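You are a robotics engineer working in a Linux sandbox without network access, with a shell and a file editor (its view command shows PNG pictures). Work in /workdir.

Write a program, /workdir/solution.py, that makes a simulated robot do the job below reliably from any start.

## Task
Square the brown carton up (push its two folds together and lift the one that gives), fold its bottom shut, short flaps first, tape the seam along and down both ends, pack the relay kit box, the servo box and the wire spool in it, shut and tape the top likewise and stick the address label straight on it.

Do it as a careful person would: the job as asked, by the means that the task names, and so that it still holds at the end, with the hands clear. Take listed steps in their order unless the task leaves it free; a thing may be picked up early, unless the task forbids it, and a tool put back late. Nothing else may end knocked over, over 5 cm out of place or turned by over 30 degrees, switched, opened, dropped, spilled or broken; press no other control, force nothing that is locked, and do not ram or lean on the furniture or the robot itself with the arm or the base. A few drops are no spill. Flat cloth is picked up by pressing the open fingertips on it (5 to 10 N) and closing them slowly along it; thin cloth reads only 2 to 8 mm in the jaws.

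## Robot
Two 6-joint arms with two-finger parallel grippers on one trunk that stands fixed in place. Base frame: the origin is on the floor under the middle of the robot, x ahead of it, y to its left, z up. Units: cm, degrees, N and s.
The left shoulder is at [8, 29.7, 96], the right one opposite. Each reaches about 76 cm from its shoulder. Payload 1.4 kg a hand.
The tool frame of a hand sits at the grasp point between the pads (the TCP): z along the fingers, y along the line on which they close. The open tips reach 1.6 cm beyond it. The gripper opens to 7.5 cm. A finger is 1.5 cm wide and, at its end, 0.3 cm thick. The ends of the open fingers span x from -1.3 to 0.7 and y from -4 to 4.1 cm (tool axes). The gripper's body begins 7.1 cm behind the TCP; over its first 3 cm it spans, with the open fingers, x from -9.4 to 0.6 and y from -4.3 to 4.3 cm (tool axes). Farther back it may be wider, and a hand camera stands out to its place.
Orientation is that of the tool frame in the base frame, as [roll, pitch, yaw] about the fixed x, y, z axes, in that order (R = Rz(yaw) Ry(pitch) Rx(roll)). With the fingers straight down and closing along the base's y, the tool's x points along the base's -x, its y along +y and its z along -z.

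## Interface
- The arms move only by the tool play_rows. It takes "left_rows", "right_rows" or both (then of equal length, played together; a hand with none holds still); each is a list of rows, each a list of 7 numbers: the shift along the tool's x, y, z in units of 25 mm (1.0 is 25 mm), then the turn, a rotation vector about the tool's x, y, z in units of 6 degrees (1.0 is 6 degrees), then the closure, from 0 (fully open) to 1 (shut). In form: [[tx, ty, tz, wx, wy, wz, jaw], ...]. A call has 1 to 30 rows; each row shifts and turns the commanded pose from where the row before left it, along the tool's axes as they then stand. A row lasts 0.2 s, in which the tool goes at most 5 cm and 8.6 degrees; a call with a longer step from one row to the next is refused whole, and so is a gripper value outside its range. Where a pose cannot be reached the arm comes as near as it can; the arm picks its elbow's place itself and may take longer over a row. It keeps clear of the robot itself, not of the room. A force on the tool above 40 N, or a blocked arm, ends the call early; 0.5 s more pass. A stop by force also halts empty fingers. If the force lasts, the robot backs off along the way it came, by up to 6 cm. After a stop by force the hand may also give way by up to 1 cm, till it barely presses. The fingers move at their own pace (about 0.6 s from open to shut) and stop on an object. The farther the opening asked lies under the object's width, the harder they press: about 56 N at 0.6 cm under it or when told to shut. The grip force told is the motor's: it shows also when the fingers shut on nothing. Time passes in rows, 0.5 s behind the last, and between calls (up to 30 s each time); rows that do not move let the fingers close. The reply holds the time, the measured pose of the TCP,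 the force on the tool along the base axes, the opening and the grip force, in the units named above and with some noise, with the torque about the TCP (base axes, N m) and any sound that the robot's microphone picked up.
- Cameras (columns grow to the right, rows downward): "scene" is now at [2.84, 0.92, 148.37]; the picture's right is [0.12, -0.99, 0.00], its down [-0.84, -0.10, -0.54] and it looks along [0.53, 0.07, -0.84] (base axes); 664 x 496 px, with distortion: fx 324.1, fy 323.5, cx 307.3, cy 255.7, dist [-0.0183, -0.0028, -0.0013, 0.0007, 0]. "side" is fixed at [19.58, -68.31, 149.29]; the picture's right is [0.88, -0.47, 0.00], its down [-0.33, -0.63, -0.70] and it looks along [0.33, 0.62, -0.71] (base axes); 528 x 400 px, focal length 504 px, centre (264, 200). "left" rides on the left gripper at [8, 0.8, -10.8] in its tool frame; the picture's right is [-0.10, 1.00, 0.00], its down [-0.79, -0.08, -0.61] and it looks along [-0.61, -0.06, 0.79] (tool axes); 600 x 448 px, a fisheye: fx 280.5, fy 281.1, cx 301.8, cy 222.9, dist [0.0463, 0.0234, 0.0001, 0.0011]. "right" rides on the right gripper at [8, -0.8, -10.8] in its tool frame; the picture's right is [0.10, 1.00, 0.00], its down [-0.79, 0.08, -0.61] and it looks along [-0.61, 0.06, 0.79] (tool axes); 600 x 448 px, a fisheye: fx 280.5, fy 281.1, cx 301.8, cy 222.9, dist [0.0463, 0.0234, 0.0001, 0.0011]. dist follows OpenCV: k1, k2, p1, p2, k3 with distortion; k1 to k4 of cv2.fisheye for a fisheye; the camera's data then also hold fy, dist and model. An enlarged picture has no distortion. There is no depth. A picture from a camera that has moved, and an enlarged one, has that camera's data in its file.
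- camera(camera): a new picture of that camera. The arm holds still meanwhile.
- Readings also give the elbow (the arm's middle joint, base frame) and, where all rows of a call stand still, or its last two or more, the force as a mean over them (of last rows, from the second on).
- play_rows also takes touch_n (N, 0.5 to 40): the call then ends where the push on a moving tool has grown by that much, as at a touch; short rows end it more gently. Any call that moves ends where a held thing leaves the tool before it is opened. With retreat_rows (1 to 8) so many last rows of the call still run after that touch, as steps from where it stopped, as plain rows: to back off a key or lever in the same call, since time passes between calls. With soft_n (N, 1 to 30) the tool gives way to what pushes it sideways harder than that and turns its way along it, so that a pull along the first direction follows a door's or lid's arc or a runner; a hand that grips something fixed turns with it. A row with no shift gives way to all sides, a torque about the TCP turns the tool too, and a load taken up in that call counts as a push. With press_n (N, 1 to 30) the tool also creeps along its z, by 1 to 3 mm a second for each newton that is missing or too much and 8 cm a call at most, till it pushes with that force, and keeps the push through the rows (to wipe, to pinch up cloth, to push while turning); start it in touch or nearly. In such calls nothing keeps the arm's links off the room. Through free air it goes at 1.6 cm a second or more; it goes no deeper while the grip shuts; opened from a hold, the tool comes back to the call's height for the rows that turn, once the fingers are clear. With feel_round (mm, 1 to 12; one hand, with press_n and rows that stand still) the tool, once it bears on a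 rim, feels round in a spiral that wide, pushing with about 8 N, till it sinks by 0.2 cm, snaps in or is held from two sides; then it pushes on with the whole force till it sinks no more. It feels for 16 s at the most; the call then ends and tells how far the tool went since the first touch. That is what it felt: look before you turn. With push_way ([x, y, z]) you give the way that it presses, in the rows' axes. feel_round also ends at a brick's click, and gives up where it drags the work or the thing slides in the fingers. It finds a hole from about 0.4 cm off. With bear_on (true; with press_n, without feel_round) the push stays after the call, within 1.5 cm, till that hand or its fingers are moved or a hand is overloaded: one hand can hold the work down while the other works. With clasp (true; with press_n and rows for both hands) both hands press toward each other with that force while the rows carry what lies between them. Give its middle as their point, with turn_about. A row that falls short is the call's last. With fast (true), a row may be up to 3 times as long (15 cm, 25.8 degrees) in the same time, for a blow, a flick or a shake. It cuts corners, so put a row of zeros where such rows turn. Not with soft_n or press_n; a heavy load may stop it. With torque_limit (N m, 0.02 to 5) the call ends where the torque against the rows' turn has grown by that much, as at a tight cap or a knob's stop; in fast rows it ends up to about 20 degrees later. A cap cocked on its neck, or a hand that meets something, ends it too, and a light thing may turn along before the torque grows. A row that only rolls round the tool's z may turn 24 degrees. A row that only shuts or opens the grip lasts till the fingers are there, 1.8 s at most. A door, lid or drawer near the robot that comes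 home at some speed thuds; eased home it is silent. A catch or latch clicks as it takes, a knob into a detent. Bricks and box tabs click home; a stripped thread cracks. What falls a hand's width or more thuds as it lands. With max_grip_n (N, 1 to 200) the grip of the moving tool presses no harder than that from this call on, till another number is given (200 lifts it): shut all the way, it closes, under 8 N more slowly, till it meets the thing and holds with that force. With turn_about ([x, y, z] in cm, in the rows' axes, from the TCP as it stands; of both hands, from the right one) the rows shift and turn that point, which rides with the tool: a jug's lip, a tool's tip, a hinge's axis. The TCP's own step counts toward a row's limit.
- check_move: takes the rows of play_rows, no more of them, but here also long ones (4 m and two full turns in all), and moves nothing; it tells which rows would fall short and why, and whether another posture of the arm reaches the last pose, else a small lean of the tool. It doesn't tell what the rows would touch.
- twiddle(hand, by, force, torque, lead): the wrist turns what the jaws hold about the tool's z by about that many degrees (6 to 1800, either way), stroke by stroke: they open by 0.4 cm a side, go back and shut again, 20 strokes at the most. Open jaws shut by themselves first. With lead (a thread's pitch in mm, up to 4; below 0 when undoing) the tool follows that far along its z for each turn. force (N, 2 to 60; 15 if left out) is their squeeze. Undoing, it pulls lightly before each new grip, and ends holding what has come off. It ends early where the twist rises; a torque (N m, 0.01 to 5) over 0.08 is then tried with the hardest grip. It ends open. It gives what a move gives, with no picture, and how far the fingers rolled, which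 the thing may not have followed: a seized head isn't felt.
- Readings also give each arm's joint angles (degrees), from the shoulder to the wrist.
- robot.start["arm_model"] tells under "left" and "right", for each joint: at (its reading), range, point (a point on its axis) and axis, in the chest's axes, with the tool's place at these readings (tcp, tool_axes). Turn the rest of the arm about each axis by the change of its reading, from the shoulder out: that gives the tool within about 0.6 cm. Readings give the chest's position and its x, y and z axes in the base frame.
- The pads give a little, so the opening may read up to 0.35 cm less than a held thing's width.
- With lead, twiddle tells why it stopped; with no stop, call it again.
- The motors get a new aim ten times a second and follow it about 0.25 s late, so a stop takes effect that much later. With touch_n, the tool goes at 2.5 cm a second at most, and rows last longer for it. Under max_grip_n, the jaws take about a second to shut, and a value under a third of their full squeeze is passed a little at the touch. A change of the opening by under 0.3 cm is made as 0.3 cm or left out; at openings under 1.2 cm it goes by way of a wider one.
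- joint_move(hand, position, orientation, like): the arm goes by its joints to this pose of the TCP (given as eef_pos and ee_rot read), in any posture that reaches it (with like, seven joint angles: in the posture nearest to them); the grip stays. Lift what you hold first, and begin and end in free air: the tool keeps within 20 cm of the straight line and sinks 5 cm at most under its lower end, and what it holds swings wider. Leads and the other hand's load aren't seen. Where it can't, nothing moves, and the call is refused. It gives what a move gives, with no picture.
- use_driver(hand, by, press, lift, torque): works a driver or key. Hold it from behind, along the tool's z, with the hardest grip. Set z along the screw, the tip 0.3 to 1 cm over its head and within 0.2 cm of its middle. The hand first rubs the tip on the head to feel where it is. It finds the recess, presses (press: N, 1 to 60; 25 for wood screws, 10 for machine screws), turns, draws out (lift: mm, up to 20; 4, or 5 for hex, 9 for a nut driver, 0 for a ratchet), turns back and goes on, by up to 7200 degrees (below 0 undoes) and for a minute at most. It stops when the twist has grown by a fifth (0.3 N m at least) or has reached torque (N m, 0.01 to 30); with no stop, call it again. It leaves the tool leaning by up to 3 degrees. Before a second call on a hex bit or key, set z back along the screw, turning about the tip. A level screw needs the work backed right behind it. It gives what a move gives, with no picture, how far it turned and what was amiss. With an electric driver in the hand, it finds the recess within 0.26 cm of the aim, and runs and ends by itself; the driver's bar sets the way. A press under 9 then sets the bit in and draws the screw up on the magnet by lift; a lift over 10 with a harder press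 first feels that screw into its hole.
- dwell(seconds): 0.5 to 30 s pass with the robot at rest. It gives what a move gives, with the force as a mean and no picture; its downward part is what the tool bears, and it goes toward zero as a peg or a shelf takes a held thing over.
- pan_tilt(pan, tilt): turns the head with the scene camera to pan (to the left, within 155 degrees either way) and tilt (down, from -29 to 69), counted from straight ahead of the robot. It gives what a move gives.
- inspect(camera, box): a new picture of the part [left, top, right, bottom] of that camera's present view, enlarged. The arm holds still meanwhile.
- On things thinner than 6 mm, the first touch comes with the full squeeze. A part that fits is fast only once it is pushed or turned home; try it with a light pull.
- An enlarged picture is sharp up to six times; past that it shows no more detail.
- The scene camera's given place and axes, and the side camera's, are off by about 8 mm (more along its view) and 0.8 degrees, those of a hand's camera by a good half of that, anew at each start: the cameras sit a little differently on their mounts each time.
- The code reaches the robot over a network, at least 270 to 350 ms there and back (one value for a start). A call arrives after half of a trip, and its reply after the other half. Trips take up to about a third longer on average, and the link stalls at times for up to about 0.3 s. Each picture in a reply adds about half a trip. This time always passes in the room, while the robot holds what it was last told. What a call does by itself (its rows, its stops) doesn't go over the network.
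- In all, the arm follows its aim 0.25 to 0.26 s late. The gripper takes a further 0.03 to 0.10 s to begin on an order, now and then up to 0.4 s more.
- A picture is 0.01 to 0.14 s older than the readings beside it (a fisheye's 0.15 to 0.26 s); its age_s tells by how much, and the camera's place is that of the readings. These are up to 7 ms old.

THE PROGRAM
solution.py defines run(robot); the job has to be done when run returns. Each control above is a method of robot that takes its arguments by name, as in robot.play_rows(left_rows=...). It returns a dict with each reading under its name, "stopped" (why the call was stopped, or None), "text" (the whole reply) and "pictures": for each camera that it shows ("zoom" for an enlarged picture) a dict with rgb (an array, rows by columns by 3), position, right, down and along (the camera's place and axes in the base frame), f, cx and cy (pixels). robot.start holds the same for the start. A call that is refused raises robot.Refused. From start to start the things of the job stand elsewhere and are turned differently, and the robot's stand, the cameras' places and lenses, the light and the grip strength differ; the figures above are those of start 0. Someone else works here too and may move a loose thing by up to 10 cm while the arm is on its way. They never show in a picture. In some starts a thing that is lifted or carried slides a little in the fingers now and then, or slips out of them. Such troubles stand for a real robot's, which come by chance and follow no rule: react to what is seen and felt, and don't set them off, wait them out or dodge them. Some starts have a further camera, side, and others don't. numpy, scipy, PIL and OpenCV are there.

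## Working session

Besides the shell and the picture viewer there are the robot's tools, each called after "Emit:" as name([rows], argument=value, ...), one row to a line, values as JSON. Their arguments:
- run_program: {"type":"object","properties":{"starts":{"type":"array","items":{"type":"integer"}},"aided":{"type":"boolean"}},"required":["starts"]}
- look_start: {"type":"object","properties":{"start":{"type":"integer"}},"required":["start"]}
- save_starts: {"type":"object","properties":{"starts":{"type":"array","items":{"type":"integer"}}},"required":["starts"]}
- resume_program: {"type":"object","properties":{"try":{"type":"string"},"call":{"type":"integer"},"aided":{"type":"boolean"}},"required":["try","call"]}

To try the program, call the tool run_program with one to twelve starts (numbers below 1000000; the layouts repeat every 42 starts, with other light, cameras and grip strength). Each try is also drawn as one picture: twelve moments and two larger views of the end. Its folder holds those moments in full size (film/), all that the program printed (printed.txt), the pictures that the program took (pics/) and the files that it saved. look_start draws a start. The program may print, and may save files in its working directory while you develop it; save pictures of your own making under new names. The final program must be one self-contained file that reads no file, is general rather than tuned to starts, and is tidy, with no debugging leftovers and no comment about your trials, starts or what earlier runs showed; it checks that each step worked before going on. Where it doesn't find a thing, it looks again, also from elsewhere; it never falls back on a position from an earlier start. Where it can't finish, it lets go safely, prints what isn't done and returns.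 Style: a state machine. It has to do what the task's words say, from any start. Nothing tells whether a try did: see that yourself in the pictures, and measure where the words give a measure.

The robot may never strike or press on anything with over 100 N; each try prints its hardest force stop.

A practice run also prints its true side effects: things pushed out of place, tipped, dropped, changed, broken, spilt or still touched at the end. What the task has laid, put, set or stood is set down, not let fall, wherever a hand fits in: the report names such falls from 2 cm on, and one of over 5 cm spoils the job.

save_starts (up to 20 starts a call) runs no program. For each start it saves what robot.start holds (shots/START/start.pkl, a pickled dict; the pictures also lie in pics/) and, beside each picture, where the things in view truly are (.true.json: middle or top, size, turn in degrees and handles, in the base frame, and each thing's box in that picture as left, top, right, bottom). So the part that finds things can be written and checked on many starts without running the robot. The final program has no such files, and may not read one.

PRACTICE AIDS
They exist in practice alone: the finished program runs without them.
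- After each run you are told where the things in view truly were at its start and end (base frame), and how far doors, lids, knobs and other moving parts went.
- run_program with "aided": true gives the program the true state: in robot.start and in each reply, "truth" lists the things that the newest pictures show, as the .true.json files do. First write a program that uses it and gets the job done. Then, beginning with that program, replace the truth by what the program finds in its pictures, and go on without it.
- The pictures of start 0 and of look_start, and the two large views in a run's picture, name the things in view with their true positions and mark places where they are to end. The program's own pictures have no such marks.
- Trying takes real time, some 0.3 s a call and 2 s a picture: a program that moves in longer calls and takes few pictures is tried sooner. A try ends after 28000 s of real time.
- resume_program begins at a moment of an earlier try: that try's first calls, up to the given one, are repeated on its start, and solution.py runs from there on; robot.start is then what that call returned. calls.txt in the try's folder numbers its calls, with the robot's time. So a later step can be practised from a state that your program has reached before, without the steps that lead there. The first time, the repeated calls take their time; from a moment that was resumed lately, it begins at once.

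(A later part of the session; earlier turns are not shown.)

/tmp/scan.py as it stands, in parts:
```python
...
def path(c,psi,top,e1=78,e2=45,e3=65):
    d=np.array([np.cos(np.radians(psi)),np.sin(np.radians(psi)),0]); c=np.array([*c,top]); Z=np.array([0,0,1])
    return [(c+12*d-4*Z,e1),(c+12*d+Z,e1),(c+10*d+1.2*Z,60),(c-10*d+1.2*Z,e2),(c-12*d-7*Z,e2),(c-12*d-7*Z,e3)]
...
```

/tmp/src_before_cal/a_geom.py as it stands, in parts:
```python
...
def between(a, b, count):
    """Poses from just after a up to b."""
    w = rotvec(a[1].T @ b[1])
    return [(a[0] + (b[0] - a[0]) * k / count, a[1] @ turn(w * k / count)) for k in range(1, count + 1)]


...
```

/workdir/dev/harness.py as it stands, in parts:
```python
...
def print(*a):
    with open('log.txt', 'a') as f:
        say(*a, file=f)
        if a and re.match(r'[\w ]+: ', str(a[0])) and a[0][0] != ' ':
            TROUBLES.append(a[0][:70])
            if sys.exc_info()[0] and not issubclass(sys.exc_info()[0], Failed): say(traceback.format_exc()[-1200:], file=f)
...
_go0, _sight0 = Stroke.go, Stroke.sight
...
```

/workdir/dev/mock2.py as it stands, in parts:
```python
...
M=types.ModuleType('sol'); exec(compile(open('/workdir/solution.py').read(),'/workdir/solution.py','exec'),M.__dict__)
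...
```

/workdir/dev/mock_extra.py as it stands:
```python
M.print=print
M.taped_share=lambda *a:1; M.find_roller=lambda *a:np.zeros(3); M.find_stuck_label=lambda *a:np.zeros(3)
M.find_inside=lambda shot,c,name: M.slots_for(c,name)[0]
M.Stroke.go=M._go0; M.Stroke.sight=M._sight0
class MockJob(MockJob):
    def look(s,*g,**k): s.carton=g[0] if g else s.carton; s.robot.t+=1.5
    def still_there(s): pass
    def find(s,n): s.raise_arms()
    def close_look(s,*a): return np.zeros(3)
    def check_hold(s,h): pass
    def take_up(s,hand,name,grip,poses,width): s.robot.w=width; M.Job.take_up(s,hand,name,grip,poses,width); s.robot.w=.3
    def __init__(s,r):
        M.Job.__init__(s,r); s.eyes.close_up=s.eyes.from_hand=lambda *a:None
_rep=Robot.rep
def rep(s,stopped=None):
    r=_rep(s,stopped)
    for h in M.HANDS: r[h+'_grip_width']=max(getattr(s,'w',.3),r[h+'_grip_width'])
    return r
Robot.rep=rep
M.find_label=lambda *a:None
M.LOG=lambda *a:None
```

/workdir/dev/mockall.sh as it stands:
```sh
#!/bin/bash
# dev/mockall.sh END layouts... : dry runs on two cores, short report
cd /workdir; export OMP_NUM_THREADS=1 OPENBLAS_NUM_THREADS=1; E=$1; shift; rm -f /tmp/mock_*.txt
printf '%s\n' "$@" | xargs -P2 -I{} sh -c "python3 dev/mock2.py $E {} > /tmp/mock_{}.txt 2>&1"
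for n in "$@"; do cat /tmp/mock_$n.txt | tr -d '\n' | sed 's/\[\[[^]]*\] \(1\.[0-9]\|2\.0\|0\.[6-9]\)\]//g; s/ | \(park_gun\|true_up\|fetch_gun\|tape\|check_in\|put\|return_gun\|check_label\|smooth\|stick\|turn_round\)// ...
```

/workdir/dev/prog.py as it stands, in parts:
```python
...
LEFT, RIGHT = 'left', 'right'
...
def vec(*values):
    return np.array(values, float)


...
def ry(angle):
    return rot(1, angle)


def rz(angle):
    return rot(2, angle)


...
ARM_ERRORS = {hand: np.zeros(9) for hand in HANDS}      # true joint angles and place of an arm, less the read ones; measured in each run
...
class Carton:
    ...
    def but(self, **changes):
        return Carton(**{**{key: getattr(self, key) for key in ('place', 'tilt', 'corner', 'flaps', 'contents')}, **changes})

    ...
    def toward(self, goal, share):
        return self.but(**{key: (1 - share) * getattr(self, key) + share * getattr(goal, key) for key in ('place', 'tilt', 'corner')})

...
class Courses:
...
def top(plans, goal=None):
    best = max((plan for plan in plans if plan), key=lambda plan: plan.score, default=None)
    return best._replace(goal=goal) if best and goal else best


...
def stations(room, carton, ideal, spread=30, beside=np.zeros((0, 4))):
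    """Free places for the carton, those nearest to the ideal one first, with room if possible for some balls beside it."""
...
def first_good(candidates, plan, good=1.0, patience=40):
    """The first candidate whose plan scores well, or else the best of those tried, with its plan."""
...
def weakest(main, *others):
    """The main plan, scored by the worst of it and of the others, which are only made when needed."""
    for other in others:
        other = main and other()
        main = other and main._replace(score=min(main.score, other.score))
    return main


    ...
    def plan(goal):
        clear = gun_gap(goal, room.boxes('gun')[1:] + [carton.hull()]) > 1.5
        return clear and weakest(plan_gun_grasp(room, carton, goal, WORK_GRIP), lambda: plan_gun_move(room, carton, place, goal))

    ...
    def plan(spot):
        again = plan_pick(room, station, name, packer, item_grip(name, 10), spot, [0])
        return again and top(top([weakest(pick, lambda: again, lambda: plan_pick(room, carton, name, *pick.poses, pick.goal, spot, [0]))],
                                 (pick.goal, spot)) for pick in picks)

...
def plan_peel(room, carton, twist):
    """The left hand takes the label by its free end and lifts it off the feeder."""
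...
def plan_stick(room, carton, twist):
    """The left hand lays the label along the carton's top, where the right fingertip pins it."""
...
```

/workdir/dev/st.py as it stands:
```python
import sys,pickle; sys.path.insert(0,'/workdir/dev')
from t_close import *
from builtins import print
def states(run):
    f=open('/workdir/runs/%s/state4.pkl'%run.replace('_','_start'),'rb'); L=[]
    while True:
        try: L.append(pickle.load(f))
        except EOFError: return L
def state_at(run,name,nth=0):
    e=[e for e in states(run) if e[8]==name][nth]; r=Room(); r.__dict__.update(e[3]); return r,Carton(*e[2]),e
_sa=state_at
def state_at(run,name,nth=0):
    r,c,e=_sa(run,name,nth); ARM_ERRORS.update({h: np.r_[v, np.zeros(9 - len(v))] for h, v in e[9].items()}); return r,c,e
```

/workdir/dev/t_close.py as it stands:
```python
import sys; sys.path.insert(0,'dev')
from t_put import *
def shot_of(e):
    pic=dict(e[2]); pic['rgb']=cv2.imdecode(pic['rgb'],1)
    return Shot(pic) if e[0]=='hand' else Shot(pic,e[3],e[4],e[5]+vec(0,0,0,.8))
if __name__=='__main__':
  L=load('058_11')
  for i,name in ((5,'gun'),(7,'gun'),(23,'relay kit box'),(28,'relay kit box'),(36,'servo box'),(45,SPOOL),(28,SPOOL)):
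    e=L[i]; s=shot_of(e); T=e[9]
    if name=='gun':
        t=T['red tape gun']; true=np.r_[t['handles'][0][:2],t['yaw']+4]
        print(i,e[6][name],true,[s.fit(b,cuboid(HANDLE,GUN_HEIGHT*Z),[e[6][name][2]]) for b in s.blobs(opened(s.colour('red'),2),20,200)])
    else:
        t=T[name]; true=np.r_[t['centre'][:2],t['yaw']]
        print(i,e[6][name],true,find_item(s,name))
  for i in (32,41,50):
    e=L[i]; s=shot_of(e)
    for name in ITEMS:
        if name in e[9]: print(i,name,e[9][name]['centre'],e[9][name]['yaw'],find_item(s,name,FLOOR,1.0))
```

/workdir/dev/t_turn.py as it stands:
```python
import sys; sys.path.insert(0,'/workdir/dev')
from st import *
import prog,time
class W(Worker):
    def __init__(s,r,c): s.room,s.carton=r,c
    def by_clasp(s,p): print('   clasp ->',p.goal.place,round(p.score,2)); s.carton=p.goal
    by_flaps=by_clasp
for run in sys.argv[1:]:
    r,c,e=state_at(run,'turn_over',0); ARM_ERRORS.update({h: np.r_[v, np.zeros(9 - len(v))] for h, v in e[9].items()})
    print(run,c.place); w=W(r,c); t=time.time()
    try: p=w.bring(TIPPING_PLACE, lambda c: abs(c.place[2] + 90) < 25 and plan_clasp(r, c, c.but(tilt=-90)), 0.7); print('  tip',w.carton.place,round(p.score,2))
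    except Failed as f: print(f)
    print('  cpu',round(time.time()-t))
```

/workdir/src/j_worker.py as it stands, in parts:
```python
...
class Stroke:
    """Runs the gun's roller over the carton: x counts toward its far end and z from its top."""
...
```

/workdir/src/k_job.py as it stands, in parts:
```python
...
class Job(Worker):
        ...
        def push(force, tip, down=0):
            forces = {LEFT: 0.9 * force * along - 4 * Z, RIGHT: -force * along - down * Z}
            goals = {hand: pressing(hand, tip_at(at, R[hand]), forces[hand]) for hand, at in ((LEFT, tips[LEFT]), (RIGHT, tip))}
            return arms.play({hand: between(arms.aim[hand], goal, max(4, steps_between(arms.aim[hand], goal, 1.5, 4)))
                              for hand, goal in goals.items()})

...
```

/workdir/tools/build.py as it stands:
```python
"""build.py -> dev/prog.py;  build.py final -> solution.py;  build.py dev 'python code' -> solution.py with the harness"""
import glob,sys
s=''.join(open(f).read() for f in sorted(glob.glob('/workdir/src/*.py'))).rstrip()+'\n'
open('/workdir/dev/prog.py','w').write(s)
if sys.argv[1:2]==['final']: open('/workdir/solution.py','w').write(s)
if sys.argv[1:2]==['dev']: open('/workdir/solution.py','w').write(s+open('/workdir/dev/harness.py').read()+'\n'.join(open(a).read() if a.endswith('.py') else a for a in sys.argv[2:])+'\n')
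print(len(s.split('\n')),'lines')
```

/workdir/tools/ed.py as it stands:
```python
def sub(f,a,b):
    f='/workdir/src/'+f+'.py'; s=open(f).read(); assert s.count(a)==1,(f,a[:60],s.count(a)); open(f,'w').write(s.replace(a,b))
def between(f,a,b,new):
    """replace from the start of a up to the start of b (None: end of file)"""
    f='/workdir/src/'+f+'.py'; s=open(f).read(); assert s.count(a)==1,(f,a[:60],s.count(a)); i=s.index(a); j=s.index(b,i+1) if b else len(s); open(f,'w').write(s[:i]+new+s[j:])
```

```bash
cd /workdir && python3 tools/build.py && cat > dev/t_peel.py <<'E'
import sys; sys.path.insert(0,'/workdir/dev')
from st import *
import time
r,c,e=state_at('071_40','peel',1); print(c.place,{k:v.round() for k,v in r.places.items()},r.edge,ARM_ERRORS)
ARM_ERRORS[LEFT]=vec(-0.7,0.2,-0.3,3.1,-1.7,-0.7,1.2,0.1,-0.6)
far=c.but(place=vec(45,-15,-49))
for roll in (90,-90):
  for swing in (0,20,-20,35,-35,50,-50,65,-65):
    tw=rz(roll)@ry(swing); p=plan_peel(r,far,tw)
    print(roll,swing,'peel',p and round(p.score,2),'stick',[(h,round(s.score,1)) for h in range(-120,31,15) for s in [p and plan_stick(r,c.but(place=vec(44,-12,h)),tw)] if s])
E
python3 dev/t_peel.py
```

```text
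2562 lines
[ 43.2 -16.4 -43.6] {'label': array([ 46.,  29., -11.]), 'wall': array([22., 45., -0.]), 'leaflet': array([57., -0., -0.]), 'gun': array([ 29., -44.,  25.])} [21.2 -0.2 -0.4] {'left': array([-1.7,  1.7, -1.6,  3.1, -1.6, -1.3,  0. ,  0. ,  0. ]), 'right': array([-2.5,  0.3,  0.5, -0.4, -3.8,  1.3,  0. ,  0. ,  0. ])}
90 0 peel None stick []
90 20 peel None stick []
90 -20 peel None stick []
90 35 peel 1.03 stick []
90 -35 peel None stick []
90 50 peel 1.83 stick [(-105, 0.2), (-90, 0.5), (-75, 0.5), (-60, 0.5), (-45, 0.5)]
90 -50 peel None stick []
90 65 peel 0.68 stick [(-105, 0.5), (-90, 0.1), (-75, 0.7), (-60, 0.8)]
90 -65 peel None stick []
-90 0 peel None stick []
-90 20 peel None stick []
-90 -20 peel None stick []
-90 35 peel None stick []
-90 -35 peel None stick []
-90 50 peel None stick []
-90 -50 peel None stick []
-90 65 peel None stick []
-90 -65 peel None stick []
```

```bash
cd /workdir && cat > /tmp/e1.py <<'E'
from ed import *
between('j_worker','''            _, way = first_good(stations(self.room, self.carton, ideal, spread),''','''            if not way or made and made.score > way.score - 0.3:''','''            move = partial(plan_move, self.room, self.carton)
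            goal, way = first_good(stations(self.room, self.carton, ideal, spread), lambda goal: weakest(move(goal), lambda: plan(goal)), good + 0.4)
            if not made and attempt < 2 and (not way or move(goal).score < 0.3):
                halfway = self.carton.toward(self.carton.but(place=ideal), 0.5)
                way = top([way, first_good(stations(self.room, self.carton, halfway.place, 10), move)[1]])
''')
E
PYTHONPATH=tools python3 /tmp/e1.py; head -12 src/a_geom.py
```

```text
import re
from collections import Counter, namedtuple
from itertools import chain, islice

import cv2
import numpy as np
from scipy import ndimage, optimize
from scipy.spatial.transform import Rotation

X, Y, Z = np.eye(3)
LEFT, RIGHT = 'left', 'right'
HANDS = (LEFT, RIGHT)
```

```bash
cd /workdir && sed -i 's/^from itertools import chain, islice/from functools import partial\nfrom itertools import chain, islice/' src/a_geom.py && python3 tools/build.py && python3 dev/t_turn.py 071_24 071_29 071_21 | grep -v cpu; python3 dev/looks.py 071_16:47 071_31:59 071_26:57 071_29:49 071_24:47 071_21:110 3; tail -22 runs/071_start31/tape.txt
```

```text
2563 lines
071_24 [ 45.5 -15.3 -38.5]
   clasp -> [ 41.  -12.  -64.2] 1.64
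   clasp -> [ 44. -12. -91.] 1.78
  tip [ 44. -12. -91.] 1.78
071_29 [ 44.7 -12.7 -35.6]
   clasp -> [ 44.  -12.  -62.8] 1.45
   clasp -> [ 44. -12. -91.] 1.78
  tip [ 44. -12. -91.] 1.78
071_21 [ 41.6 -24.3 -45.4]
   clasp -> [ 38.  -24.  -62.7] 1.72
   clasp -> [  38.  -27. -101.] 1.52
  tip [  38.  -27. -101.] 1.7
@274 go 3.0 1.1 e78 [ 0. -8.] sd-0.7 m[ 3.6 -0.4  1. ]  rip
@278 go 1.0 1.0 e67 [ 0. -8.] sd-0.6 m[ 1.4 -0.5  1. ]  rip
@279 go -1.0 1.0 e57 [ 0. -8.] sd-0.5 m[-0.6 -0.9  0.8]  rip
@280 go -3.0 0.8 e47 [ 0. -8.] sd-0.3 m[-2.3 -1.1  0.6]  rip
@281 go -5.0 0.6 e37 [ 0. -8.] sd-0.1 m[-4.2 -1.1  0.4]  rip
@282 go -7.0 0.4 e27 [ 0. -8.] sd0.0 m[-6.4 -0.7  0.2]  rip
@283 go -8.0 0.2 e27 [ 0. -8.] sd0.0 m[-7.3 -0.4  0.2]  rip
@284 go -8.5 0.2 e27 [ 0. -8.] sd-0.1 m[-8.  -0.3  0.2]
@285 go -9.0 0.2 e27 [ 0. -8.] sd-0.2 m[-8.7 -0.2  0.2]  rip
@286 go -9.5 0.2 e27 [ 0. -8.] sd-0.3 m[-9.3 -0.2  0.2]
@287 go -10.0 0.2 e27 [ 0. -7.] sd-0.4 m[-9.9 -0.2  0.2]
@288 go -10.5 0.2 e27 [ 0. -7.] sd-0.4 m[-10.4  -0.2   0.2]  rip
@289 go -11.0 0.2 e27 [ 0. -7.] sd-0.5 m[-11.   -0.3   0.2]
@290 go -11.5 0.2 e27 [ 0. -7.] sd-0.6 m[-11.4  -0.3   0.2]
@291 go -12.0 0.2 e27 [ 0. -7.] sd-0.8 m[-13.5   0.2  -1.4]
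@292 go -13.8 -2.4 e27 [0. 0.] sd-0.7 m[-14.3  -0.6  -2.9]
@293 go -13.0 -2.6 e27 [7. 0.] sd-0.4 m[-12.1  -1.8  -2.3]  rip
@294 go -12.1 -6.1 e27 [7. 0.] sd-0.0 m[-10.2  -2.4  -5.4]  rip
@295 go -12.1 -6.1 e40 [5. 0.] sd0.2 m[-10.4  -1.2  -5.6]
@296 go -12.1 -6.1 e48 [5. 0.] sd0.3 m[-10.6  -0.7  -5.8]  snap
@297 go -16.0 -1.0 e56 [0. 0.] sd-0.1 m[-16.1   0.8  -0.9]
@298 go -16.0 6.0 e56 [0. 0.] sd-0.4 m[-16.3   0.5   6.1]
```

View /workdir/view/m.png

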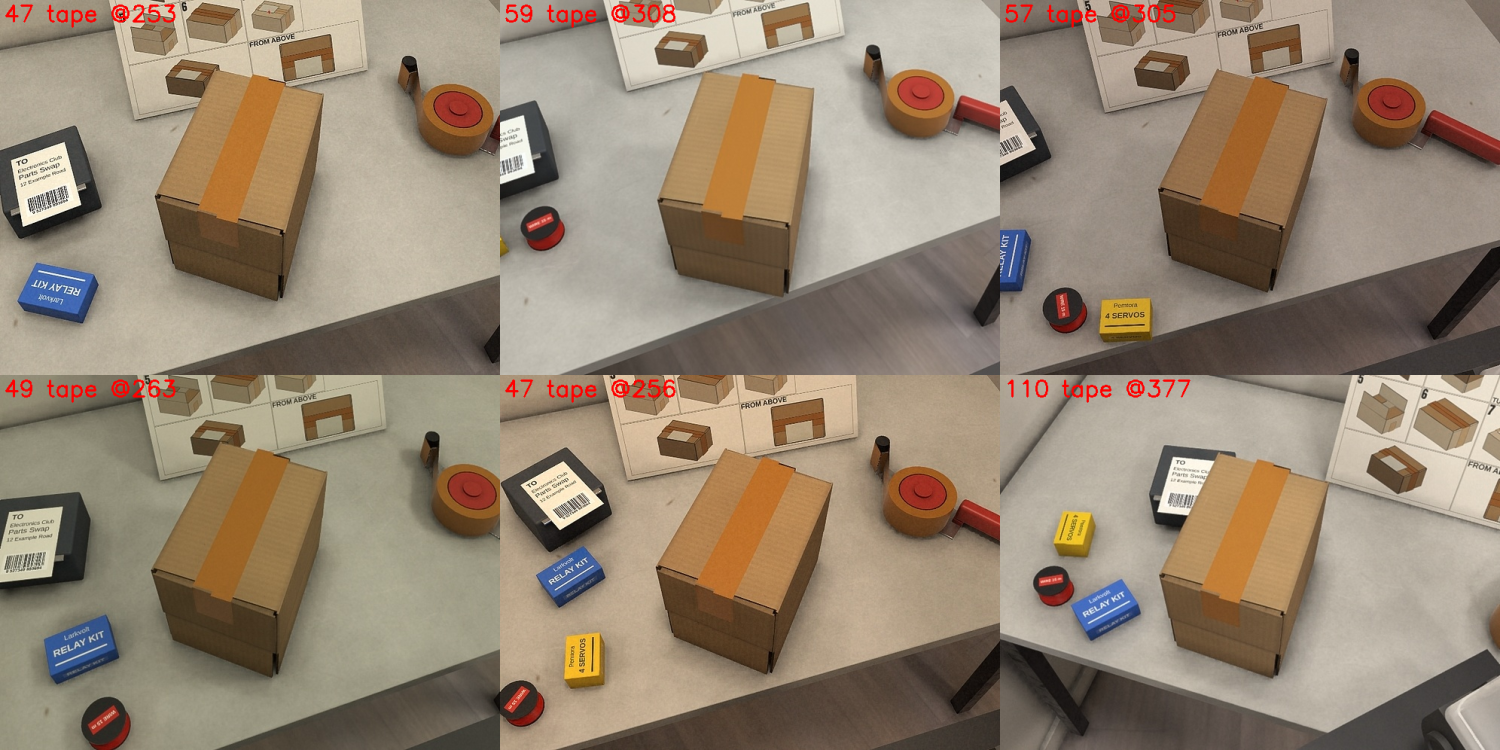

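```bash
cd /workdir && python3 tools/build.py dev 'MAX_FAILS=5.9' && dev/mockall.sh never 11 25 30 33
```

```text
2563 lines
11,sq,up,S,L,L,L FAILED Failed('the roller does not meet the far end') t=368 cpu=7
25,sq,up,S,L,L,L FAILED Failed('the roller does not meet the far end') t=371 cpu=8
30,sq (23s),sq,up [[ 44 -16 -95.] 0.5],S,L,L,L FAILED Failed('the roller does not meet the far end') t=395 cpu=30
33,sq (9s),sq,up,S,L,L,L FAILED Failed('the roller does not meet the far end') t=388 cpu=16
```

```bash
cd /workdir && cat >> dev/mock_extra.py <<'E'
def _go2(s,x,z,e,push=(0,0),step=.5):
    r=M._go0(s,x,z,e,push,step); return (11.5,r[1]) if push[0]<0 else r
M.Stroke.go=_go2
E
dev/mockall.sh never 11 25 30 33 32 34 35 17
```

```text
11,sq,up,S,L,L,L,T,up,p,shift,p,p,p,p,p,p,S,L,L,L,peel OK t=1217 cpu=22
25,sq,up,S,L,L,L,T,up,p [[ 41 -12 -127.] 0.5],p,p,p,p,p,S,L,L,L,peel OK t=1186 cpu=25
30,sq (22s),sq,up [[ 44 -16 -95.] 0.5],S,L,L,L,T,up,p,p,p [[ 38 -15 -140.] 0.3],p,p,p,S,L,L,L,peel OK t=1175 cpu=42
33,sq (8s),sq,up,S,L,L,L,T,up,p,p,shift,p,p,p,p,p,S,L,L,L,peel OK t=1235 cpu=29
32,sq,up,S,L,L,L,T,up,p,p,p,p,p,p,S,L,L,L,peel OK t=1185 cpu=23
34,sq,sq,up,S,L,L,L,T,up,p,shift,p,p,p,p,p,p,S,L,L,L,peel OK t=1227 cpu=26
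35,sq (15s),sq,up,S,L,L,L,T,up,p [[ 35 -18 -143.] 0.5],p,p,p,p,p,S,L,L,L,peel OK t=1228 cpu=40
17,sq,sq,up,S,L,L,L,T,up,p,p,p,p,p,p,S,L,L,L,peel OK t=1212 cpu=26
```

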